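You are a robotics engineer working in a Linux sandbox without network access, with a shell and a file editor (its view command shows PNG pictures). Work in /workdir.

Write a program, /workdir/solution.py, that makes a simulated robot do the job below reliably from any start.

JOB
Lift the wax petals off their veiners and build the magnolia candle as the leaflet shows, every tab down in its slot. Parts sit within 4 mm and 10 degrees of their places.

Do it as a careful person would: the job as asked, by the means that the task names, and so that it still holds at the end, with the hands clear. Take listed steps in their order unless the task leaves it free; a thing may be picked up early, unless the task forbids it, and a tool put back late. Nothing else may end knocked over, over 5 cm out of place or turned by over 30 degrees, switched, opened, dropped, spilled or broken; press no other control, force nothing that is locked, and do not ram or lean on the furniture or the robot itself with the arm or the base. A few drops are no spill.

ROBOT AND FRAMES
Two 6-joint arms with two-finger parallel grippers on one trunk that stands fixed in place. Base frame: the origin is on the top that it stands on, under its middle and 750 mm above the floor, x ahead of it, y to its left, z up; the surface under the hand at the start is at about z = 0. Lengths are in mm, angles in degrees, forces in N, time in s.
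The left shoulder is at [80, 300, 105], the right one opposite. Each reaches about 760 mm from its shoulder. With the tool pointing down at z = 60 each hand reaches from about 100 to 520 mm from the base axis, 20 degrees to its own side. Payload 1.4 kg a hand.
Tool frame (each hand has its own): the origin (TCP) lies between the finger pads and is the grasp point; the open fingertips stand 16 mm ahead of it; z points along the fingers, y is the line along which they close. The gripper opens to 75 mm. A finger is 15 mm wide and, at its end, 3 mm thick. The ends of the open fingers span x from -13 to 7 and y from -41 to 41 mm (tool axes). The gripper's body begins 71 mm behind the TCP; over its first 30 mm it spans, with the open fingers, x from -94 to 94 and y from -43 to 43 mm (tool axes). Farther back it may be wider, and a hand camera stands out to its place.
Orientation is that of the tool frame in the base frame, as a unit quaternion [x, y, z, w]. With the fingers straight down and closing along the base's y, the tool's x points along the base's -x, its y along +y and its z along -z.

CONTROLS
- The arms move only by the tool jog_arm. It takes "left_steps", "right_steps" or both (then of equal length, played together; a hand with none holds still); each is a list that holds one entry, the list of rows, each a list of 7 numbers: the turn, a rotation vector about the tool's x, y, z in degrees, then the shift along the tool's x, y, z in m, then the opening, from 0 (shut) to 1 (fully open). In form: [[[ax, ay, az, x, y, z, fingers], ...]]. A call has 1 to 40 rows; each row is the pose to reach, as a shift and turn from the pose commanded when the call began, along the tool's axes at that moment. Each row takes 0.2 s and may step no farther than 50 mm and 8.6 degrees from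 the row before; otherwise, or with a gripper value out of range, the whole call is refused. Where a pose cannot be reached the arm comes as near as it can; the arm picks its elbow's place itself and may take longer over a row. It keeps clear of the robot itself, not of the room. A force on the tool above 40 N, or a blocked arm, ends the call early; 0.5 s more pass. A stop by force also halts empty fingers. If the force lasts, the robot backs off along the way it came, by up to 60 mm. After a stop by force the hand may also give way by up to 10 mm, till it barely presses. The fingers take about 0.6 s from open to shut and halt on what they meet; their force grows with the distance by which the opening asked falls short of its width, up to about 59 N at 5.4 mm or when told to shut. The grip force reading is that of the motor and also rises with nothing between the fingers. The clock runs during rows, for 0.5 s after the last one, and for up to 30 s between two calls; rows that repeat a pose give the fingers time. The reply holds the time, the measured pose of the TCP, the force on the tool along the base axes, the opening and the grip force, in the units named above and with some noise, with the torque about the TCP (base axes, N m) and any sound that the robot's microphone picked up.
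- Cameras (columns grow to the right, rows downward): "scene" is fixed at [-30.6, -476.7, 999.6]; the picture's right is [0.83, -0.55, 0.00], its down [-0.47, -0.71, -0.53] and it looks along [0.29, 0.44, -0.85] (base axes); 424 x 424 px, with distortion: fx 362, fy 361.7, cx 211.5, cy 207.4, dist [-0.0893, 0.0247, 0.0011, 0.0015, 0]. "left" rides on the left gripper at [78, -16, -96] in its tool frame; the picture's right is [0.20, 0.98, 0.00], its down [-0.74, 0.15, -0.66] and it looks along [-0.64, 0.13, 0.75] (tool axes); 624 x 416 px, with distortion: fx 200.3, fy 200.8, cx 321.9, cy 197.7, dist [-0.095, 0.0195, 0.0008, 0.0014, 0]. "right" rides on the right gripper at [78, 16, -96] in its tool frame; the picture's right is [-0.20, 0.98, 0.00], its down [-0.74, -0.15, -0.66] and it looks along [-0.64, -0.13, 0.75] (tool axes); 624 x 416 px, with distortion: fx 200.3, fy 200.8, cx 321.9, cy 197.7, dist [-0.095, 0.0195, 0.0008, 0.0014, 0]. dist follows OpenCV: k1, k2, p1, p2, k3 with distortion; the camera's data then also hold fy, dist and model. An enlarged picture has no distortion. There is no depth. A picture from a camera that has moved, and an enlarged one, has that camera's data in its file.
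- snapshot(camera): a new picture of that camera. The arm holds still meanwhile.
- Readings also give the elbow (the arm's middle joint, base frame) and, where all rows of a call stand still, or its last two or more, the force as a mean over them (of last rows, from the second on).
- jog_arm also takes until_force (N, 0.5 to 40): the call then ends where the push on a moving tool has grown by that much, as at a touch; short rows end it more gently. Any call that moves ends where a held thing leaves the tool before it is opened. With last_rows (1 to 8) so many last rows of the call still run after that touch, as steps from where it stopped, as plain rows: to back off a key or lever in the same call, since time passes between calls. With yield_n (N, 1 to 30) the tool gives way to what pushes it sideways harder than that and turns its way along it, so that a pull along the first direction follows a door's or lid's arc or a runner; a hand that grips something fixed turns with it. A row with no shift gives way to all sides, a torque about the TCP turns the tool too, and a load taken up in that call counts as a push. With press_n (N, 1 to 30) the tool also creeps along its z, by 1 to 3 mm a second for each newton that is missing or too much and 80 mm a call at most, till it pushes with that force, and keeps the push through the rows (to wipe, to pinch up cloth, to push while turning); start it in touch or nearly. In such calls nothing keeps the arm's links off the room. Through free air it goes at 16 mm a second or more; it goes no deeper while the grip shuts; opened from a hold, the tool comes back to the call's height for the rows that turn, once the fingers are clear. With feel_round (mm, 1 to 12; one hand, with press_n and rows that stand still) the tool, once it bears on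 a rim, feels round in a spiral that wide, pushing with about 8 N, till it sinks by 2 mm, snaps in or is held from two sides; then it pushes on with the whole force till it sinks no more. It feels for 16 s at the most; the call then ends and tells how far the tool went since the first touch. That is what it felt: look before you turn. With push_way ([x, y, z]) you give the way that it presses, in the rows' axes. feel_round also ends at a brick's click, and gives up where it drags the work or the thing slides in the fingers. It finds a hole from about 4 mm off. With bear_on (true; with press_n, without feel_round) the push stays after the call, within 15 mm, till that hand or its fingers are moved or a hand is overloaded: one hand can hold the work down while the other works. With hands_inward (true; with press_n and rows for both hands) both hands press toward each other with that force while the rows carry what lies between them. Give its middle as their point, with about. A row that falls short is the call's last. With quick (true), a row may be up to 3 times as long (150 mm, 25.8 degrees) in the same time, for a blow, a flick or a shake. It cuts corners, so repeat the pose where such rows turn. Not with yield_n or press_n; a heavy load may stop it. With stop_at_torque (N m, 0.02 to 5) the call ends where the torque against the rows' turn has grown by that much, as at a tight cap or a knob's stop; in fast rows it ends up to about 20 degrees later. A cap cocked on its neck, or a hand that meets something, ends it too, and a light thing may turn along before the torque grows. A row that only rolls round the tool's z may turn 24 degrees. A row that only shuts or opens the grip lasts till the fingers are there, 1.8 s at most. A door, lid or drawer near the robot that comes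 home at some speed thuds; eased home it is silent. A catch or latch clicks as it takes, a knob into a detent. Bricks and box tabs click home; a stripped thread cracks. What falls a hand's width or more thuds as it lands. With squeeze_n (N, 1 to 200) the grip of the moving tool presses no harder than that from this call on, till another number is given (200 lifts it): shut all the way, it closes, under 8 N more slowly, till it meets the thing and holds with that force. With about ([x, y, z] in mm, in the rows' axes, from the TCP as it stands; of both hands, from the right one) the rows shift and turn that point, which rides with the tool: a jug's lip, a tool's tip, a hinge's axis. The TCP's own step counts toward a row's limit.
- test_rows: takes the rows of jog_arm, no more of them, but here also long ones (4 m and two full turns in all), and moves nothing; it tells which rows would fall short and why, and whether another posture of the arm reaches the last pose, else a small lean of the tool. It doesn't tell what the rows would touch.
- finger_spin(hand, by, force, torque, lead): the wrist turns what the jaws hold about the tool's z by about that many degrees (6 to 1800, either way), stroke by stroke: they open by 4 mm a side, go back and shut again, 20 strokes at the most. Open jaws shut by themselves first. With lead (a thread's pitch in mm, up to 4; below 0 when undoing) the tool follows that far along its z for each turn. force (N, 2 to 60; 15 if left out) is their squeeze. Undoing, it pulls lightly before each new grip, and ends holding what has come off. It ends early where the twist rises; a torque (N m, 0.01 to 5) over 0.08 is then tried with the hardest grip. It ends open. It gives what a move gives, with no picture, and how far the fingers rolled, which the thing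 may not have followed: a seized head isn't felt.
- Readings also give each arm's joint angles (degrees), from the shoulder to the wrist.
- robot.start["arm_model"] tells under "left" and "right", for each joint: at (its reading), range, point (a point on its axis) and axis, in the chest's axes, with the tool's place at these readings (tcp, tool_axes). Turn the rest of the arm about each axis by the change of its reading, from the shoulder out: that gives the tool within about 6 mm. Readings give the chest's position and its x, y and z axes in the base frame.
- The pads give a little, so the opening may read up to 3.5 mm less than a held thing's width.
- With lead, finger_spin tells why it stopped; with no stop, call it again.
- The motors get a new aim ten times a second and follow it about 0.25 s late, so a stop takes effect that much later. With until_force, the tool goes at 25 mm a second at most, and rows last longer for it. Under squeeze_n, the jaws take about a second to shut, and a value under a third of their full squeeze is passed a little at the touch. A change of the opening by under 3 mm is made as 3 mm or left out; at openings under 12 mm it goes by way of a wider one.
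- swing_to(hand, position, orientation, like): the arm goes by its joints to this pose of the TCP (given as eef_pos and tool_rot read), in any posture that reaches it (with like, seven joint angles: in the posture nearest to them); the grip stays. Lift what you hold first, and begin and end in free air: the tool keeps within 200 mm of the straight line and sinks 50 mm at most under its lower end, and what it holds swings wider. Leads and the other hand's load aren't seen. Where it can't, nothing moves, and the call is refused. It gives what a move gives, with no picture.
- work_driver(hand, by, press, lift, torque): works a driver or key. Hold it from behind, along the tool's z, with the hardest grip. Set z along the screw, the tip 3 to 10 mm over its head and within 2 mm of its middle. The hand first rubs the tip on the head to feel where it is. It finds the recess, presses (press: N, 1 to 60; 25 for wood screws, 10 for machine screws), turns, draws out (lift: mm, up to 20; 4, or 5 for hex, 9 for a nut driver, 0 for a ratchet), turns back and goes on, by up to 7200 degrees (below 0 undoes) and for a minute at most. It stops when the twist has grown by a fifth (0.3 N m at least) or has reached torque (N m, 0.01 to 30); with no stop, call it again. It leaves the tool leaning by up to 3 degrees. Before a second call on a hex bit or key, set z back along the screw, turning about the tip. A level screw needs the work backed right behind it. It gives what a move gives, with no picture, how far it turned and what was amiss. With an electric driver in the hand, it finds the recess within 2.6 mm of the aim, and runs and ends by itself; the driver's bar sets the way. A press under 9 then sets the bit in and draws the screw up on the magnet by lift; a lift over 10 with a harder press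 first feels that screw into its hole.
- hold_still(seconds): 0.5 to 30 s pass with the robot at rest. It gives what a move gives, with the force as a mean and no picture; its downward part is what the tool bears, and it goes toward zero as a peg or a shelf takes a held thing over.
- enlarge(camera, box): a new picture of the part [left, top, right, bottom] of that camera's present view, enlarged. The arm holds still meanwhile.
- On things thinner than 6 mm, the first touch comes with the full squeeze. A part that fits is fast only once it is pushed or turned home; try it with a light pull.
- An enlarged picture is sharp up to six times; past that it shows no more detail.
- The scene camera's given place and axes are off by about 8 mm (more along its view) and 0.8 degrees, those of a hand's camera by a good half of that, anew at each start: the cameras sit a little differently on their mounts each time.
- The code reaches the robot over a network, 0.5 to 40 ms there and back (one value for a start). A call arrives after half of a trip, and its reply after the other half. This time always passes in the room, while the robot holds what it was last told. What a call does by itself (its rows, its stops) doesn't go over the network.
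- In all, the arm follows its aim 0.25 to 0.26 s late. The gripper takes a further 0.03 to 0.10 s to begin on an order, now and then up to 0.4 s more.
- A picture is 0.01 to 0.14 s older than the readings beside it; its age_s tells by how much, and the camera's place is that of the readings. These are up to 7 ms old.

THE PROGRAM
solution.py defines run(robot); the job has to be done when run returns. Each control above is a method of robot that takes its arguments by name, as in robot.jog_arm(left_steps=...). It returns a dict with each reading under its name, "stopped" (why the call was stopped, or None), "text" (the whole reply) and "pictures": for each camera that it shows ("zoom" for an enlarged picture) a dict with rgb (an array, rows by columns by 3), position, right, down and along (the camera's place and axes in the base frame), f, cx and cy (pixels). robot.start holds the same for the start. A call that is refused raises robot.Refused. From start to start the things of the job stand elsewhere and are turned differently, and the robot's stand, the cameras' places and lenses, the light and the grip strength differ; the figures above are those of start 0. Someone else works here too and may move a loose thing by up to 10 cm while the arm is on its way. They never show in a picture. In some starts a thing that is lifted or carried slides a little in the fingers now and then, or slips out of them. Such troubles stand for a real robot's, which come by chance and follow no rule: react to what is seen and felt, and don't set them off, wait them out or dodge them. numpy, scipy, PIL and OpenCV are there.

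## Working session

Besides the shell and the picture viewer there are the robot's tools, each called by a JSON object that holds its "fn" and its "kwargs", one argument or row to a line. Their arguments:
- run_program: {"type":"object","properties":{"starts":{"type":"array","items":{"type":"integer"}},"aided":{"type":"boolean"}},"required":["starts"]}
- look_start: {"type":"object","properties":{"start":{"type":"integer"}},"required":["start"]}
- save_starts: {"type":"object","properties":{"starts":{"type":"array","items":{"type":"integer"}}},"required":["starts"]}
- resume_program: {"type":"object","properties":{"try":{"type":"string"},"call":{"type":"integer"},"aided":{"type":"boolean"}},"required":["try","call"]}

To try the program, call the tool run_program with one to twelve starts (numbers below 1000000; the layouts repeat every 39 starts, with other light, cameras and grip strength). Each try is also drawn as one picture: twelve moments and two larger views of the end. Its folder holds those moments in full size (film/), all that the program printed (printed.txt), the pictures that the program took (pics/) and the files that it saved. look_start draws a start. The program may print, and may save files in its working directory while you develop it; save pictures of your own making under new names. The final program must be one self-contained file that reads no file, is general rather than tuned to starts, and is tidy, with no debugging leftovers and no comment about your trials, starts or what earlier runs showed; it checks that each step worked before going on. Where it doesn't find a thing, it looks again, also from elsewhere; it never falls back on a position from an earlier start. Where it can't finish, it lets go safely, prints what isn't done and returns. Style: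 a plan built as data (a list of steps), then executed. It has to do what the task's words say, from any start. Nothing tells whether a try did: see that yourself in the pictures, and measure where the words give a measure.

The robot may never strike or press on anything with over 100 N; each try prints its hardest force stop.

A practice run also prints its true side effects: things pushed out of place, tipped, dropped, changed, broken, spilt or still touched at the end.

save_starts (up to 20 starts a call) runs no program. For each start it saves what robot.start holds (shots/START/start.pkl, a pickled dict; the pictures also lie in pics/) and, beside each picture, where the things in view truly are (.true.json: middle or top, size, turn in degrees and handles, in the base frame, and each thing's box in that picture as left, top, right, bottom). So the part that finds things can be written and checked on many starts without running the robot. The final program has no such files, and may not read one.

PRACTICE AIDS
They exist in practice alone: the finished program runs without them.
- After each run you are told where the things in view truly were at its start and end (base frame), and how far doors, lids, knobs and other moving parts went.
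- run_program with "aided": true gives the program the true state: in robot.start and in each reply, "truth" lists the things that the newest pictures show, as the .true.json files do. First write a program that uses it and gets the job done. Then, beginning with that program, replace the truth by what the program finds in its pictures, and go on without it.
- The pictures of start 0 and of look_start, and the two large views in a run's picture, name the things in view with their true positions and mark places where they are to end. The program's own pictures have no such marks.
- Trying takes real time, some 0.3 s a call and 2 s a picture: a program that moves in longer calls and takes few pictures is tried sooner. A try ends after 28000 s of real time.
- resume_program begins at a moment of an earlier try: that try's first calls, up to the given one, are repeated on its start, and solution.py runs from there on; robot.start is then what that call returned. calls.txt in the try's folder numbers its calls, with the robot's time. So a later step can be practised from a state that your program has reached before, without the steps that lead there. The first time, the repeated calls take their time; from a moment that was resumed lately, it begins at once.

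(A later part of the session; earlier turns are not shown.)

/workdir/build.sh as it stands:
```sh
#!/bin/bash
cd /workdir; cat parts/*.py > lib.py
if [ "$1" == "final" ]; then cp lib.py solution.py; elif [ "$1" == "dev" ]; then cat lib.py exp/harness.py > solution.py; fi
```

{"fn": "run_program", "kwargs": {
  "starts": [29,30,31,32,33,34,35,36,37,38]
}}

```text
start 29: the program ran to its end; ended at 1596 s after 887 calls; force stops 0; side effects: none; picture: runs/067_start29/film.png
truly, at the start (base frame, mm): large white petal middle [464.0, 67.0, 2.0], turned -141.0 degrees; large white petal middle [147.0, 179.0, 2.0], turned -142.0 degrees; large white petal middle [248.0, 458.0, 3.0], turned 26.0 degrees; large white petal middle [375.0, 431.0, 2.0], turned 128.0 degrees; large white petal middle [495.0, 301.0, 27.0], turned 9.0 degrees; small pink petal middle [64.0, -125.0, 2.0], turned 121.0 degrees; small pink petal middle [448.0, -50.0, 2.0], turned -148.0 degrees; small pink petal middle [303.0, -407.0, 2.0], turned -57.0 degrees; small pink petal middle [163.0, -148.0, 2.0], turned 160.0 degrees; small pink petal middle [300.0, -44.0, 2.0], turned 119.0 degrees; yellow candle heart middle [197.0, -344.0, 26.0], turned 175.0 degrees; peg block middle [395.0, -325.0, 8.0], turned -90.0 degrees; small casting veiner middle [392.0, -240.0, 22.0], turned 0.0 degrees; large casting veiner middle [260.0, 417.0, 19.0], turned 37.0 degrees; small casting veiner middle [267.0, -295.0, 22.0], turned 0.0 degrees; small casting veiner middle [392.0, -155.0, 22.0], turned 0.0 degrees
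truly, at the end (base frame, mm): large white petal middle [316.0, 103.0, 39.0], turned 108.0 degrees; large white petal middle [385.0, 81.0, 39.0], turned 36.0 degrees; large white petal middle [274.0, 45.0, 39.0], turned 180.0 degrees; large white petal middle [316.0, -13.0, 39.0], turned -108.0 degrees; large white petal middle [385.0, 9.0, 39.0], turned -36.0 degrees; small pink petal middle [306.0, 24.0, 52.0], turned -144.0 degrees; small pink petal middle [346.0, 11.0, 52.0], turned -72.0 degrees; small pink petal middle [347.0, 79.0, 52.0], turned 72.0 degrees; small pink petal middle [306.0, 66.0, 52.0], turned 144.0 degrees; small pink petal middle [371.0, 44.0, 52.0], turned 0.0 degrees; yellow candle heart middle [335.0, 45.0, 50.0], turned -61.0 degrees; large casting veiner middle [263.0, 416.0, 19.0], turned 34.0 degrees; large casting veiner middle [274.0, 300.0, 19.0], turned 0.0 degrees; small casting veiner middle [267.0, -295.0, 22.0], turned 0.0 degrees; large casting veiner middle [274.0, 215.0, 19.0], turned 0.0 degrees; small casting veiner middle [267.0, -210.0, 22.0], turned 0.0 degrees
move any white petal out of the flower's way: the white petal isn't where it was
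seat white petal 4 of 5: the left arm stopped short: None
seat pink petal 4 of 5: the fingers missed the pink petal
seat pink petal 5 of 5: the pink petal isn't where it was
The magnolia candle is built.

start 30: the program ran to its end; ended at 1448 s after 844 calls; force stops 0; side effects: none; picture: runs/067_start30/film.png
truly, at the start (base frame, mm): large white petal middle [348.0, 365.0, 2.0], turned 8.0 degrees; large white petal middle [274.0, 709.0, 2.0], turned 161.0 degrees; large white petal middle [187.0, 245.0, 2.0], turned -73.0 degrees; large white petal middle [468.0, 618.0, 2.0], turned -160.0 degrees; small pink petal middle [321.0, -186.0, 2.0], turned -85.0 degrees; small pink petal middle [113.0, 29.0, 2.0], turned 156.0 degrees; small pink petal middle [489.0, -123.0, 2.0], turned 167.0 degrees; small pink petal middle [394.0, 104.0, 2.0], turned -106.0 degrees; small pink petal middle [386.0, -240.0, 2.0], turned 85.0 degrees; yellow candle heart middle [175.0, -75.0, 26.0], turned -13.0 degrees; flower base middle [335.0, 245.0, 18.0], turned -90.0 degrees; large casting veiner middle [399.0, 445.0, 19.0], turned 0.0 degrees; leaflet middle [577.0, 191.0, 133.0], turned -95.0 degrees; peg block middle [395.0, -125.0, 8.0], turned -90.0 degrees; large casting veiner middle [210.0, 410.0, 19.0], turned -24.0 degrees; large casting veiner middle [399.0, 530.0, 19.0], turned 0.0 degrees
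truly, at the end (base frame, mm): large white petal middle [385.0, 281.0, 39.0], turned 36.0 degrees; large white petal middle [316.0, 187.0, 39.0], turned -108.0 degrees; large white petal middle [274.0, 245.0, 39.0], turned 180.0 degrees; large white petal middle [385.0, 209.0, 39.0], turned -36.0 degrees; large white petal middle [316.0, 303.0, 39.0], turned 108.0 degrees; small pink petal middle [306.0, 266.0, 52.0], turned 144.0 degrees; small pink petal middle [306.0, 224.0, 52.0], turned -144.0 degrees; small pink petal middle [347.0, 211.0, 52.0], turned -72.0 degrees; small pink petal middle [346.0, 279.0, 52.0], turned 72.0 degrees; small pink petal middle [371.0, 245.0, 52.0], turned 0.0 degrees; yellow candle heart middle [335.0, 245.0, 50.0], turned 48.0 degrees; large casting veiner middle [212.0, 410.0, 19.0], turned -25.0 degrees; large casting veiner middle [274.0, 500.0, 19.0], turned 0.0 degrees; large casting veiner middle [274.0, 585.0, 19.0], turned 0.0 degrees; small casting veiner middle [267.0, -95.0, 22.0], turned 0.0 degrees; large casting veiner middle [399.0, 445.0, 19.0], turned 0.0 degrees
move any white petal out of the flower's way: the white petal can't be made out between the fingers
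move any white petal out of the flower's way: the white petal can't be made out between the fingers
The magnolia candle is built.

start 31: the program ran to its end; ended at 1409 s after 781 calls; force stops 0; side effects: none; picture: runs/067_start31/film.png
truly, at the start (base frame, mm): large white petal middle [467.0, 228.0, 2.0], turned -17.0 degrees; large white petal middle [204.0, 224.0, 2.0], turned -88.0 degrees; large white petal middle [363.0, 558.0, 2.0], turned -78.0 degrees; large white petal middle [567.0, 469.0, 2.0], turned 168.0 degrees; small pink petal middle [86.0, 98.0, 2.0], turned 38.0 degrees; small pink petal middle [456.0, -305.0, 2.0], turned -12.0 degrees; small pink petal middle [258.0, -316.0, 2.0], turned -63.0 degrees; small pink petal middle [534.0, -179.0, 2.0], turned -2.0 degrees; small pink petal middle [456.0, 40.0, 2.0], turned -42.0 degrees; yellow candle heart middle [275.0, 47.0, 26.0], turned 150.0 degrees; large casting veiner middle [399.0, 345.0, 19.0], turned 0.0 degrees; peg block middle [395.0, -225.0, 8.0], turned -90.0 degrees; large casting veiner middle [274.0, 315.0, 19.0], turned 0.0 degrees; large casting veiner middle [399.0, 430.0, 19.0], turned 0.0 degrees; large casting veiner middle [274.0, 400.0, 19.0], turned 0.0 degrees; flower base middle [335.0, 145.0, 18.0], turned -90.0 degrees
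truly, at the end (base frame, mm): large white petal middle [385.0, 181.0, 39.0], turned 36.0 degrees; large white petal middle [385.0, 109.0, 39.0], turned -36.0 degrees; large white petal middle [274.0, 145.0, 39.0], turned 180.0 degrees; large white petal middle [316.0, 87.0, 39.0], turned -108.0 degrees; large white petal middle [316.0, 204.0, 39.0], turned 108.0 degrees; small pink petal middle [306.0, 166.0, 52.0], turned 144.0 degrees; small pink petal middle [306.0, 124.0, 52.0], turned -144.0 degrees; small pink petal middle [346.0, 111.0, 52.0], turned -72.0 degrees; small pink petal middle [346.0, 179.0, 52.0], turned 72.0 degrees; small pink petal middle [371.0, 145.0, 52.0], turned 0.0 degrees; yellow candle heart middle [335.0, 145.0, 50.0], turned 149.0 degrees; large casting veiner middle [274.0, 400.0, 19.0], turned 0.0 degrees; small casting veiner middle [267.0, -195.0, 22.0], turned 0.0 degrees; large casting veiner middle [274.0, 485.0, 19.0], turned 0.0 degrees; large casting veiner middle [274.0, 315.0, 19.0], turned 0.0 degrees; peg block middle [395.0, -225.0, 8.0], turned -90.0 degrees
move any pink petal out of the flower's way: the pink petal isn't where it was
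seat pink petal 5 of 5: the pink petal isn't where it was
seat pink petal 5 of 5: something is in the right hand's way
The magnolia candle is built.

start 32: the program ran to its end; ended at 1226 s after 688 calls; force stops 0; side effects: none; picture: runs/067_start32/film.png
truly, at the start (base frame, mm): large white petal middle [354.0, -15.0, 2.0], turned 0.0 degrees; large white petal middle [311.0, 489.0, 2.0], turned 32.0 degrees; large white petal middle [123.0, 452.0, 9.0], turned 31.0 degrees; large white petal middle [420.0, 215.0, 2.0], turned 4.0 degrees; large white petal middle [404.0, 128.0, 2.0], turned 146.0 degrees; small pink petal middle [259.0, -8.0, 2.0], turned 63.0 degrees; small pink petal middle [316.0, -351.0, 2.0], turned 48.0 degrees; small pink petal middle [443.0, -166.0, 2.0], turned 11.0 degrees; small pink petal middle [159.0, 137.0, 2.0], turned 25.0 degrees; small pink petal middle [22.0, -164.0, 2.0], turned -171.0 degrees; yellow candle heart middle [417.0, -102.0, 26.0], turned 59.0 degrees; large casting veiner middle [349.0, 295.0, 19.0], turned 0.0 degrees; peg block middle [345.0, -275.0, 8.0], turned -90.0 degrees; large casting veiner middle [349.0, 380.0, 19.0], turned 0.0 degrees; small casting veiner middle [342.0, -190.0, 22.0], turned 0.0 degrees; large casting veiner middle [224.0, 265.0, 19.0], turned 0.0 degrees
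truly, at the end (base frame, mm): large white petal middle [266.0, 36.0, 39.0], turned -108.0 degrees; large white petal middle [223.0, 95.0, 39.0], turned -180.0 degrees; large white petal middle [335.0, 59.0, 39.0], turned -36.0 degrees; large white petal middle [335.0, 131.0, 39.0], turned 36.0 degrees; large white petal middle [266.0, 153.0, 39.0], turned 108.0 degrees; small pink petal middle [296.0, 61.0, 52.0], turned -72.0 degrees; small pink petal middle [256.0, 116.0, 52.0], turned 144.0 degrees; small pink petal middle [256.0, 74.0, 52.0], turned -144.0 degrees; small pink petal middle [296.0, 129.0, 52.0], turned 72.0 degrees; small pink petal middle [321.0, 95.0, 52.0], turned 0.0 degrees; yellow candle heart middle [285.0, 95.0, 50.0], turned 23.0 degrees; large casting veiner middle [224.0, 350.0, 19.0], turned 0.0 degrees; large casting veiner middle [170.0, 473.0, 19.0], turned 21.0 degrees; small casting veiner middle [217.0, -245.0, 22.0], turned 0.0 degrees; large casting veiner middle [224.0, 265.0, 19.0], turned 0.0 degrees; large casting veiner middle [349.0, 380.0, 19.0], turned 0.0 degrees
The magnolia candle is built.

start 33: the program ran to its end; ended at 1246 s after 750 calls; force stops 0; side effects: none; picture: runs/067_start33/film.png
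truly, at the start (base frame, mm): large white petal middle [172.0, 57.0, 2.0], turned -1.0 degrees; large white petal middle [409.0, 224.0, 2.0], turned -36.0 degrees; large white petal middle [425.0, 513.0, 2.0], turned 142.0 degrees; large white petal middle [435.0, 414.0, 2.0], turned -175.0 degrees; large white petal middle [345.0, 422.0, 27.0], turned -6.0 degrees; small pink petal middle [393.0, 40.0, 2.0], turned 62.0 degrees; small pink petal middle [132.0, -244.0, 2.0], turned -60.0 degrees; small pink petal middle [236.0, -196.0, 23.0], turned 3.0 degrees; small pink petal middle [58.0, 57.0, 2.0], turned -137.0 degrees; small pink petal middle [524.0, -124.0, 2.0], turned 84.0 degrees; yellow candle heart middle [318.0, -300.0, 26.0], turned -140.0 degrees; large casting veiner middle [349.0, 345.0, 19.0], turned 0.0 degrees; peg block middle [345.0, -225.0, 8.0], turned -90.0 degrees; large casting veiner middle [336.0, 423.0, 19.0], turned -6.0 degrees; small casting veiner middle [342.0, -140.0, 22.0], turned 0.0 degrees; large casting veiner middle [224.0, 315.0, 19.0], turned 0.0 degrees
truly, at the end (base frame, mm): large white petal middle [335.0, 109.0, 39.0], turned -36.0 degrees; large white petal middle [224.0, 145.0, 39.0], turned -180.0 degrees; large white petal middle [266.0, 87.0, 39.0], turned -108.0 degrees; large white petal middle [266.0, 203.0, 39.0], turned 108.0 degrees; large white petal middle [335.0, 181.0, 39.0], turned 36.0 degrees; small pink petal middle [296.0, 179.0, 52.0], turned 72.0 degrees; small pink petal middle [296.0, 111.0, 52.0], turned -72.0 degrees; small pink petal middle [321.0, 145.0, 52.0], turned 0.0 degrees; small pink petal middle [256.0, 166.0, 52.0], turned 144.0 degrees; small pink petal middle [256.0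, 124.0, 52.0], turned -144.0 degrees; yellow candle heart middle [285.0, 145.0, 50.0], turned -61.0 degrees; large casting veiner middle [224.0, 400.0, 19.0], turned 0.0 degrees; large casting veiner middle [224.0, 485.0, 19.0], turned 0.0 degrees; large casting veiner middle [224.0, 315.0, 19.0], turned 0.0 degrees; small casting veiner middle [248.0, -186.0, 22.0], turned -9.0 degrees; peg block middle [345.0, -225.0, 8.0], turned -90.0 degrees
move any pink petal out of the flower's way: the pink petal isn't where it was
seat heart 1 of 1: the heart didn't enter its slot
The magnolia candle is built.

start 34: the program ran to its end; ended at 317 s after 164 calls; force stops 0; side effects: none; picture: runs/067_start34/film.png
truly, at the start (base frame, mm): large white petal middle [473.0, 114.0, 2.0], turned -163.0 degrees; large white petal middle [224.0, 121.0, 2.0], turned 91.0 degrees; large white petal middle [365.0, 498.0, 2.0], turned 72.0 degrees; large white petal middle [90.0, 107.0, 2.0], turned 163.0 degrees; large white petal middle [499.0, 331.0, 2.0], turned -170.0 degrees; small pink petal middle [520.0, -250.0, 2.0], turned 117.0 degrees; small pink petal middle [152.0, -69.0, 2.0], turned -119.0 degrees; small pink petal middle [440.0, -428.0, 2.0], turned -87.0 degrees; small pink petal middle [465.0, -223.0, 2.0], turned 87.0 degrees; small pink petal middle [94.0, -91.0, 2.0], turned 35.0 degrees; yellow candle heart middle [373.0, -81.0, 26.0], turned -113.0 degrees; large casting veiner middle [399.0, 330.0, 19.0], turned 0.0 degrees; large casting veiner middle [399.0, 245.0, 19.0], turned 0.0 degrees; peg block middle [395.0, -325.0, 8.0], turned -90.0 degrees; small casting veiner middle [392.0, -240.0, 22.0], turned 0.0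 degrees; large casting veiner middle [274.0, 300.0, 19.0], turned 0.0 degrees
truly, at the end (base frame, mm): large white petal middle [473.0, 114.0, 2.0], turned -163.0 degrees; large white petal middle [224.0, 121.0, 2.0], turned 91.0 degrees; large white petal middle [365.0, 498.0, 2.0], turned 72.0 degrees; large white petal middle [90.0, 107.0, 2.0], turned 163.0 degrees; large white petal middle [499.0, 331.0, 2.0], turned -170.0 degrees; small pink petal middle [520.0, -250.0, 2.0], turned 117.0 degrees; small pink petal middle [152.0, -69.0, 2.0], turned -119.0 degrees; small pink petal middle [440.0, -428.0, 2.0], turned -87.0 degrees; small pink petal middle [465.0, -223.0, 2.0], turned 87.0 degrees; small pink petal middle [94.0, -91.0, 2.0], turned 35.0 degrees; yellow candle heart middle [373.0, -81.0, 26.0], turned -113.0 degrees; large casting veiner middle [274.0, 385.0, 19.0], turned 0.0 degrees; large casting veiner middle [274.0, 300.0, 19.0], turned 0.0 degrees; large casting veiner middle [274.0, 215.0, 19.0], turned 0.0 degrees; large casting veiner middle [399.0, 330.0, 19.0], turned 0.0 degrees; large casting veiner middle [399.0, 245.0, 19.0], turned 0.0 degrees
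move any white petal out of the flower's way: no camera can be brought over that place
move any white petal out of the flower's way: no camera can be brought over that place
move any white petal out of the flower's way: no camera can be brought over that place
move any white petal out of the flower's way: no camera can be brought over that place
move any white petal out of the flower's way: no camera can be brought over that place
seat white petal 1 of 5: no camera can be brought over that place
seat white petal 1 of 5: no camera can be brought over that place
seat white petal 1 of 5: no camera can be brought over that place
seat white petal 1 of 5: no camera can be brought over that place
seat white petal 1 of 5: no camera can be brought over that place
seat white petal 1 of 5: no camera can be brought over that place
seat white petal 1 of 5: no camera can be brought over that place
seat white petal 1 of 5: no camera can be brought over that place
seat white petal 1 of 5: no camera can be brought over that place
seat white petal 1 of 5: no camera can be brought over that place
seat white petal 1 of 5: no camera can be brought over that place
seat white petal 1 of 5: no camera can be brought over that place
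seat white petal 1 of 5: no camera can be brought over that place
seat white petal 1 of 5: no camera can be brought over that place
seat white petal 1 of 5: no camera can be brought over that place
seat white petal 1 of 5: no camera can be brought over that place
put down what is held and take the hands clear: there is no free way for the right arm
put down what is held and take the hands clear: there is no free way for the right arm
put down what is held and take the hands clear: there is no free way for the right arm
put down what is held and take the hands clear: there is no free way for the right arm
put down what is held and take the hands clear: there is no free way for the right arm
Not done: seat white petal 1 of 5; seat white petal 2 of 5; seat white petal 3 of 5; seat white petal 4 of 5; seat white petal 5 of 5; check the white petals; seat heart 1 of 1; seat pink petal 1 of 5; seat pink petal 2 of 5; seat pink petal 3 of 5; seat pink petal 4 of 5; seat pink petal 5 of 5; check the whole flower; put down what is held and take the hands clear

start 35: the program ran to its end; ended at 1299 s after 731 calls; force stops 0; side effects: none; picture: runs/067_start35/film.png
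truly, at the start (base frame, mm): large white petal middle [331.0, -37.0, 27.0], turned -6.0 degrees; large white petal middle [119.0, 45.0, 2.0], turned -97.0 degrees; large white petal middle [288.0, 267.0, 2.0], turned -10.0 degrees; large white petal middle [470.0, 51.0, 2.0], turned 121.0 degrees; large white petal middle [547.0, 160.0, 2.0], turned 162.0 degrees; small pink petal middle [167.0, -90.0, 2.0], turned -63.0 degrees; small pink petal middle [261.0, -628.0, 2.0], turned -58.0 degrees; small pink petal middle [130.0, -428.0, 2.0], turned -61.0 degrees; small pink petal middle [176.0, -151.0, 2.0], turned 12.0 degrees; small pink petal middle [441.0, -286.0, 2.0], turned 151.0 degrees; yellow candle heart middle [370.0, -289.0, 26.0], turned -52.0 degrees; small casting veiner middle [392.0, -355.0, 22.0], turned 0.0 degrees; small casting veiner middle [267.0, -325.0, 22.0], turned 0.0 degrees; small casting veiner middle [392.0, -440.0, 22.0], turned 0.0 degrees; flower base middle [335.0, -155.0, 18.0], turned -90.0 degrees; large casting veiner middle [274.0, 185.0, 19.0], turned 0.0 degrees
truly, at the end (base frame, mm): large white petal middle [385.0, -191.0, 39.0], turned -36.0 degrees; large white petal middle [316.0, -97.0, 39.0], turned 108.0 degrees; large white petal middle [316.0, -213.0, 39.0], turned -108.0 degrees; large white petal middle [385.0, -119.0, 39.0], turned 36.0 degrees; large white petal middle [273.0, -155.0, 39.0], turned -180.0 degrees; small pink petal middle [346.0, -189.0, 52.0], turned -72.0 degrees; small pink petal middle [306.0, -134.0, 52.0], turned 144.0 degrees; small pink petal middle [371.0, -155.0, 52.0], turned 0.0 degrees; small pink petal middle [346.0, -121.0, 52.0], turned 72.0 degrees; small pink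 petal middle [306.0, -176.0, 52.0], turned -144.0 degrees; yellow candle heart middle [335.0, -155.0, 50.0], turned 148.0 degrees; small casting veiner middle [267.0, -410.0, 22.0], turned 0.0 degrees; small casting veiner middle [267.0, -325.0, 22.0], turned 0.0 degrees; small casting veiner middle [267.0, -495.0, 22.0], turned 0.0 degrees; large casting veiner middle [274.0, 185.0, 19.0], turned 0.0 degrees; large casting veiner middle [274.0, 100.0, 19.0], turned 0.0 degrees
seat white petal 5 of 5: something is in the left hand's way
The magnolia candle is built.

start 36: the program ran to its end; ended at 1316 s after 750 calls; force stops 0; side effects: none; picture: runs/067_start36/film.png
truly, at the start (base frame, mm): large white petal middle [183.0, -236.0, 2.0], turned -116.0 degrees; large white petal middle [101.0, 120.0, 2.0], turned 96.0 degrees; large white petal middle [229.0, 286.0, 2.0], turned -91.0 degrees; large white petal middle [459.0, -40.0, 2.0], turned -21.0 degrees; large white petal middle [518.0, 199.0, 2.0], turned -80.0 degrees; small pink petal middle [278.0, -253.0, 2.0], turned 128.0 degrees; small pink petal middle [443.0, -278.0, 2.0], turned -62.0 degrees; small pink petal middle [506.0, -373.0, 3.0], turned 4.0 degrees; small pink petal middle [380.0, -31.0, 2.0], turned 21.0 degrees; small pink petal middle [467.0, -474.0, 2.0], turned 86.0 degrees; yellow candle heart middle [346.0, -299.0, 26.0], turned 152.0 degrees; small casting veiner middle [392.0, -355.0, 22.0], turned 0.0 degrees; small casting veiner middle [267.0, -325.0, 22.0], turned 0.0 degrees; small casting veiner middle [392.0, -440.0, 22.0], turned 0.0 degrees; flower base middle [335.0, -155.0, 18.0], turned -90.0 degrees; large casting veiner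 middle [274.0, 185.0, 19.0], turned 0.0 degrees
truly, at the end (base frame, mm): large white petal middle [316.0, -97.0, 39.0], turned 108.0 degrees; large white petal middle [316.0, -213.0, 39.0], turned -108.0 degrees; large white petal middle [385.0, -191.0, 39.0], turned -36.0 degrees; large white petal middle [385.0, -119.0, 39.0], turned 36.0 degrees; large white petal middle [274.0, -155.0, 39.0], turned -180.0 degrees; small pink petal middle [306.0, -176.0, 52.0], turned -144.0 degrees; small pink petal middle [306.0, -134.0, 52.0], turned 144.0 degrees; small pink petal middle [347.0, -121.0, 52.0], turned 72.0 degrees; small pink petal middle [371.0, -155.0, 52.0], turned 0.0 degrees; small pink petal middle [346.0, -189.0, 52.0], turned -72.0 degrees; yellow candle heart middle [335.0, -155.0, 50.0], turned 169.0 degrees; small casting veiner middle [267.0, -410.0, 22.0], turned 0.0 degrees; small casting veiner middle [267.0, -495.0, 22.0], turned 0.0 degrees; small casting veiner middle [267.0, -325.0, 22.0], turned 0.0 degrees; large casting veiner middle [274.0, 185.0, 19.0], turned 0.0 degrees; small casting veiner middle [392.0, -440.0, 22.0], turned 0.0 degrees
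seat pink petal 5 of 5: the fingers missed the pink petal
The magnolia candle is built.

start 37: the program ran to its end; ended at 1609 s after 863 calls; force stops 0; side effects: none; picture: runs/067_start37/film.png
truly, at the start (base frame, mm): large white petal middle [284.0, 15.0, 27.0], turned 0.0 degrees; large white petal middle [174.0, -92.0, 2.0], turned -66.0 degrees; large white petal middle [182.0, 82.0, 2.0], turned -30.0 degrees; large white petal middle [377.0, -30.0, 2.0], turned 134.0 degrees; large white petal middle [509.0, 156.0, 2.0], turned 106.0 degrees; small pink petal middle [352.0, -289.0, 2.0], turned -11.0 degrees; small pink petal middle [124.0, -469.0, 2.0], turned 122.0 degrees; small pink petal middle [246.0, -255.0, 2.0], turned 4.0 degrees; small pink petal middle [476.0, -79.0, 2.0], turned 0.0 degrees; small pink petal middle [477.0, -209.0, 2.0], turned 44.0 degrees; yellow candle heart middle [469.0, -484.0, 26.0], turned -165.0 degrees; small casting veiner middle [392.0, -355.0, 22.0], turned 0.0 degrees; small casting veiner middle [267.0, -325.0, 22.0], turned 0.0 degrees; small casting veiner middle [392.0, -440.0, 22.0], turned 0.0 degrees; flower base middle [335.0, -155.0, 18.0], turned -90.0 degrees; large casting veiner middle [274.0, 185.0, 19.0], turned 0.0 degrees
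truly, at the end (base frame, mm): large white petal middle [385.0, -191.0, 39.0], turned -36.0 degrees; large white petal middle [385.0, -119.0, 39.0], turned 36.0 degrees; large white petal middle [316.0, -97.0, 39.0], turned 108.0 degrees; large white petal middle [316.0, -213.0, 39.0], turned -108.0 degrees; large white petal middle [274.0, -155.0, 39.0], turned -180.0 degrees; small pink petal middle [371.0, -156.0, 52.0], turned 0.0 degrees; small pink petal middle [346.0, -121.0, 52.0], turned 72.0 degrees; small pink petal middle [306.0, -176.0, 52.0], turned -144.0 degrees; small pink petal middle [306.0, -134.0, 52.0], turned 144.0 degrees; small pink petal middle [504.0, -205.0, 9.0], turned -132.0 degrees; yellow candle heart middle [335.0, -155.0, 50.0], turned 37.0 degrees; small casting veiner middle [267.0, -410.0, 22.0], turned 0.0 degrees; large casting veiner middle [274.0, 185.0, 19.0], turned 0.0 degrees; small casting veiner middle [267.0, -495.0, 22.0], turned 0.0 degrees; small casting veiner middle [267.0, -325.0, 22.0], turned 0.0 degrees; large casting veiner middle [274.0, 100.0, 19.0], turned 0.0 degrees
seat white petal 5 of 5: something is in the left hand's way
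seat white petal 5 of 5: something is in the left hand's way
seat pink petal 5 of 5: the right arm stopped short: stopped in row 11 (right hand): the held thing left the tool; the commanded pose is now the measured one
seat pink petal 5 of 5: no pink petal can be taken
seat pink petal 5 of 5: no pink petal can be taken
seat pink petal 5 of 5: no pink petal can be taken
seat pink petal 5 of 5: no pink petal can be taken
seat pink petal 5 of 5: no pink petal can be taken
seat pink petal 5 of 5: no pink petal can be taken
seat pink petal 5 of 5: no pink petal can be taken
seat pink petal 5 of 5: no pink petal can be taken
seat pink petal 5 of 5: no pink petal can be taken
seat pink petal 5 of 5: no pink petal can be taken
seat pink petal 5 of 5: no pink petal can be taken
seat pink petal 5 of 5: no pink petal can be taken
seat pink petal 5 of 5: no pink petal can be taken
seat pink petal 5 of 5: no pink petal can be taken
seat pink petal 5 of 5: no pink petal can be taken
Not done: seat pink petal 5 of 5; check the whole flower

start 38: the program ran to its end; ended at 1186 s after 694 calls; force stops 0; side effects: none; picture: runs/067_start38/film.png
truly, at the start (base frame, mm): large white petal middle [182.0, -22.0, 2.0], turned -99.0 degrees; large white petal middle [115.0, 177.0, 2.0], turned -179.0 degrees; large white petal middle [489.0, 334.0, 2.0], turned 125.0 degrees; large white petal middle [322.0, 376.0, 2.0], turned 109.0 degrees; large white petal middle [123.0, 74.0, 2.0], turned 12.0 degrees; small pink petal middle [73.0, -74.0, 2.0], turned -165.0 degrees; small pink petal middle [508.0, -376.0, 2.0], turned -137.0 degrees; small pink petal middle [139.0, -192.0, 2.0], turned 112.0 degrees; small pink petal middle [380.0, 69.0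, 2.0], turned 102.0 degrees; small pink petal middle [348.0, -160.0, 2.0], turned 74.0 degrees; yellow candle heart middle [273.0, -155.0, 26.0], turned -20.0 degrees; small casting veiner middle [392.0, -255.0, 22.0], turned 0.0 degrees; small casting veiner middle [392.0, -340.0, 22.0], turned 0.0 degrees; large casting veiner middle [399.0, 230.0, 19.0], turned 0.0 degrees; large casting veiner middle [274.0, 285.0, 19.0], turned 0.0 degrees; small casting veiner middle [267.0, -310.0, 22.0], turned 0.0 degrees
truly, at the end (base frame, mm): large white petal middle [385.0, -91.0, 39.0], turned -36.0 degrees; large white petal middle [273.0, -55.0, 39.0], turned 180.0 degrees; large white petal middle [316.0, 4.0, 39.0], turned 108.0 degrees; large white petal middle [316.0, -113.0, 39.0], turned -108.0 degrees; large white petal middle [385.0, -19.0, 39.0], turned 36.0 degrees; small pink petal middle [346.0, -89.0, 52.0], turned -72.0 degrees; small pink petal middle [306.0, -34.0, 52.0], turned 144.0 degrees; small pink petal middle [371.0, -55.0, 52.0], turned 0.0 degrees; small pink petal middle [306.0, -76.0, 52.0], turned -144.0 degrees; small pink petal middle [346.0, -21.0, 52.0], turned 72.0 degrees; yellow candle heart middle [335.0, -55.0, 50.0], turned -21.0 degrees; small casting veiner middle [267.0, -395.0, 22.0], turned 0.0 degrees; small casting veiner middle [267.0, -310.0, 22.0], turned 0.0 degrees; large casting veiner middle [274.0, 285.0, 19.0], turned 0.0 degrees; small casting veiner middle [267.0, -225.0, 22.0], turned 0.0 degrees; peg block middle [395.0, -425.0, 8.0], turned -90.0 degrees
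The magnolia candle is built.
```

```bash
cd /workdir && ./build.sh dev
```

```text
(no output)
```

{"fn": "run_program", "kwargs": {
  "starts": [34,37],
  "aided": true
}}

```text
start 34: the program ran to its end; ended at 1298 s after 716 calls; force stops 0; side effects: none; picture: runs/068_start34/film.png
truly, at the start (base frame, mm): large white petal middle [473.0, 114.0, 2.0], turned -163.0 degrees; large white petal middle [224.0, 121.0, 2.0], turned 91.0 degrees; large white petal middle [365.0, 498.0, 2.0], turned 72.0 degrees; large white petal middle [90.0, 107.0, 2.0], turned 163.0 degrees; large white petal middle [499.0, 331.0, 2.0], turned -170.0 degrees; small pink petal middle [520.0, -250.0, 2.0], turned 117.0 degrees; small pink petal middle [152.0, -69.0, 2.0], turned -119.0 degrees; small pink petal middle [440.0, -428.0, 2.0], turned -87.0 degrees; small pink petal middle [465.0, -223.0, 2.0], turned 87.0 degrees; small pink petal middle [94.0, -91.0, 2.0], turned 35.0 degrees; yellow candle heart middle [373.0, -81.0, 26.0], turned -113.0 degrees; large casting veiner middle [399.0, 330.0, 19.0], turned 0.0 degrees; large casting veiner middle [399.0, 245.0, 19.0], turned 0.0 degrees; peg block middle [395.0, -325.0, 8.0], turned -90.0 degrees; small casting veiner middle [392.0, -240.0, 22.0], turned 0.0 degrees; large casting veiner middle [274.0, 300.0, 19.0], turned 0.0 degrees
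truly, at the end (base frame, mm): large white petal middle [317.0, 104.0, 39.0], turned 108.0 degrees; large white petal middle [385.0, 81.0, 39.0], turned 36.0 degrees; large white petal middle [385.0, 9.0, 39.0], turned -36.0 degrees; large white petal middle [273.0, 45.0, 39.0], turned 180.0 degrees; large white petal middle [316.0, -13.0, 39.0], turned -108.0 degrees; small pink petal middle [371.0, 45.0, 52.0], turned 0.0 degrees; small pink petal middle [306.0, 66.0, 52.0], turned 144.0 degrees; small pink petal middle [346.0, 79.0, 52.0], turned 72.0 degrees; small pink petal middle [346.0, 11.0, 52.0], turned -72.0 degrees; small pink petal middle [306.0, 24.0, 52.0], turned -144.0 degrees; yellow candle heart middle [335.0, 45.0, 50.0], turned -97.0 degrees; large casting veiner middle [274.0, 385.0, 19.0], turned 0.0 degrees; small casting veiner middle [267.0, -295.0, 22.0], turned 0.0 degrees; large casting veiner middle [274.0, 300.0, 19.0], turned 0.0 degrees; small casting veiner middle [267.0, -210.0, 22.0], turned 0.0 degrees; peg block middle [395.0, -325.0, 8.0], turned -90.0 degrees
seat white petal 3 of 5: the left arm stopped short: stopped in row 11 (left hand): the held thing left the tool; the commanded pose is now the measured one
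seat pink petal 2 of 5: the pink petal isn't where it was
seat pink petal 5 of 5: the pink petal isn't where it was
The magnolia candle is built.

start 37: the program ran to its end; ended at 1523 s after 897 calls; force stops 0; side effects: none; picture: runs/068_start37/film.png
truly, at the start (base frame, mm): large white petal middle [284.0, 15.0, 27.0], turned 0.0 degrees; large white petal middle [174.0, -92.0, 2.0], turned -66.0 degrees; large white petal middle [182.0, 82.0, 2.0], turned -30.0 degrees; large white petal middle [377.0, -30.0, 2.0], turned 134.0 degrees; large white petal middle [509.0, 156.0, 2.0], turned 106.0 degrees; small pink petal middle [352.0, -289.0, 2.0], turned -11.0 degrees; small pink petal middle [124.0, -469.0, 2.0], turned 122.0 degrees; small pink petal middle [246.0, -255.0, 2.0], turned 4.0 degrees; small pink petal middle [476.0, -79.0, 2.0], turned 0.0 degrees; small pink petal middle [477.0, -209.0, 2.0], turned 44.0 degrees; yellow candle heart middle [469.0, -484.0, 26.0], turned -165.0 degrees; small casting veiner middle [392.0, -355.0, 22.0], turned 0.0 degrees; small casting veiner middle [267.0, -325.0, 22.0], turned 0.0 degrees; small casting veiner middle [392.0, -440.0, 22.0], turned 0.0 degrees; flower base middle [335.0, -155.0, 18.0], turned -90.0 degrees; large casting veiner middle [274.0, 185.0, 19.0], turned 0.0 degrees
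truly, at the end (base frame, mm): large white petal middle [385.0, -191.0, 39.0], turned -36.0 degrees; large white petal middle [385.0, -119.0, 39.0], turned 36.0 degrees; large white petal middle [316.0, -97.0, 39.0], turned 108.0 degrees; large white petal middle [316.0, -214.0, 39.0], turned -108.0 degrees; large white petal middle [273.0, -155.0, 39.0], turned -180.0 degrees; small pink petal middle [346.0, -189.0, 52.0], turned -72.0 degrees; small pink petal middle [371.0, -155.0, 52.0], turned 0.0 degrees; small pink petal middle [306.0, -176.0, 52.0], turned -144.0 degrees; small pink petal middle [306.0, -134.0, 52.0], turned 144.0 degrees; small pink petal middle [346.0, -121.0, 52.0], turned 72.0 degrees; yellow candle heart middle [335.0, -155.0, 50.0], turned -117.0 degrees; small casting veiner middle [267.0, -410.0, 22.0], turned 0.0 degrees; small casting veiner middle [267.0, -495.0, 22.0], turned 0.0 degrees; large casting veiner middle [274.0, 185.0, 19.0], turned 0.0 degrees; small casting veiner middle [267.0, -325.0, 22.0], turned 0.0 degrees; large casting veiner middle [274.0, 100.0, 19.0], turned 0.0 degrees
seat pink petal 4 of 5: the pink petal isn't where it was
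seat pink petal 4 of 5: the pink petal can't be made out between the fingers
seat pink petal 5 of 5: the fingers missed the pink petal
The magnolia candle is built.
```

```bash
cd /workdir && ls runs/067_start34; head -c 900 runs/067_start34/calls.txt; echo; tail -n 42 runs/067_start34/calls.txt | cut -c1-110; ls runs/067_start34/pics | tail -8; cat runs/067_start34/pics/$(ls runs/067_start34/pics | grep json | tail -1) | head -c 700
```

```text
calls.txt
film
film.png
pics
printed.txt
solution.py
1 0.8 s swing_to
2 0.8 s snapshot
3 3.9 s jog_arm
4 4.7 s swing_to
5 4.7 s snapshot
6 7.7 s jog_arm
7 11.2 s jog_arm
8 11.3 s snapshot
9 11.3 s enlarge
10 16.3 s jog_arm
11 16.4 s enlarge
12 18.2 s jog_arm
13 18.3 s enlarge
14 18.4 s snapshot
15 23.2 s jog_arm
16 25.1 s jog_arm
17 25.1 s enlarge
18 30.1 s jog_arm
19 31.0 s jog_arm
20 31.1 s enlarge
21 33.0 s jog_arm
22 33.0 s enlarge
23 33.1 s snapshot
24 38.0 s jog_arm
25 42.7 s jog_arm
26 44.0 s jog_arm
27 44.0 s enlarge
28 48.5 s jog_arm
29 48.5 s enlarge
30 50.5 s jog_arm
31 50.5 s enlarge
32 50.7 s snapshot
33 55.5 s jog_arm
34 57.3 s jog_arm
35 57.3 s enlarge
36 62.4 s jog_arm
37 64.3 s jog_arm
38 64.3 s enlarge
39 69.7 s jog_arm
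40 72.0 s jog_arm
41 72.0 s enlarge
42 76.2 s jog_arm
43 77.0 s swing_to
44 81.2 s jog_arm
45 81.2 s enlarge
46 83.6 s jog_arm
47 83.6 s enlarge
48 84.1 s snapshot
49 88.9 s jog_arm
50 90.4 s jog_arm
51 90
123 219.3 s snapshot
124 224.4 s jog_arm
125 227.1 s jog_arm
126 227.1 s enlarge
127 229.6 s jog_arm
128 229.7 s enlarge
129 235.0 s jog_arm
130 236.1 s jog_arm
131 236.9 s swing_to
132 241.6 s jog_arm
133 241.6 s enlarge
134 244.8 s jog_arm
135 244.8 s enlarge
136 249.8 s jog_arm
137 251.9 s jog_arm
138 252.0 s enlarge
139 256.3 s jog_arm
140 256.3 s enlarge
141 262.1 s jog_arm
142 265.0 s jog_arm
143 265.0 s enlarge
144 267.8 s jog_arm
145 267.8 s enlarge
146 273.0 s jog_arm
147 275.9 s jog_arm
148 275.9 s enlarge
149 279.6 s jog_arm
150 279.7 s enlarge
151 282.6 s jog_arm
152 285.2 s jog_arm
153 287.8 s jog_arm
154 290.4 s jog_arm
155 293.1 s jog_arm
156 295.7 s jog_arm
157 298.5 s jog_arm
158 301.2 s jog_arm
159 303.8 s jog_arm
160 306.5 s jog_arm
161 309.2 s jog_arm
162 311.8 s jog_arm
163 314.4 s jog_arm
164 317.1 s jog_arm
173_zoom.json
173_zoom.png
175_zoom.json
175_zoom.png
178_zoom.json
178_zoom.png
181_zoom.json
181_zoom.png
{"position": [423.5, 173.8, 250.7], "right": [-0.1651, -0.7636, -0.6243], "down": [-0.9385, -0.0729, 0.3374], "along": [-0.3031, 0.6416, -0.7046], "f": 601.9, "cx": 330.2, "cy": 582.2, "age_s": 0.112}
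```

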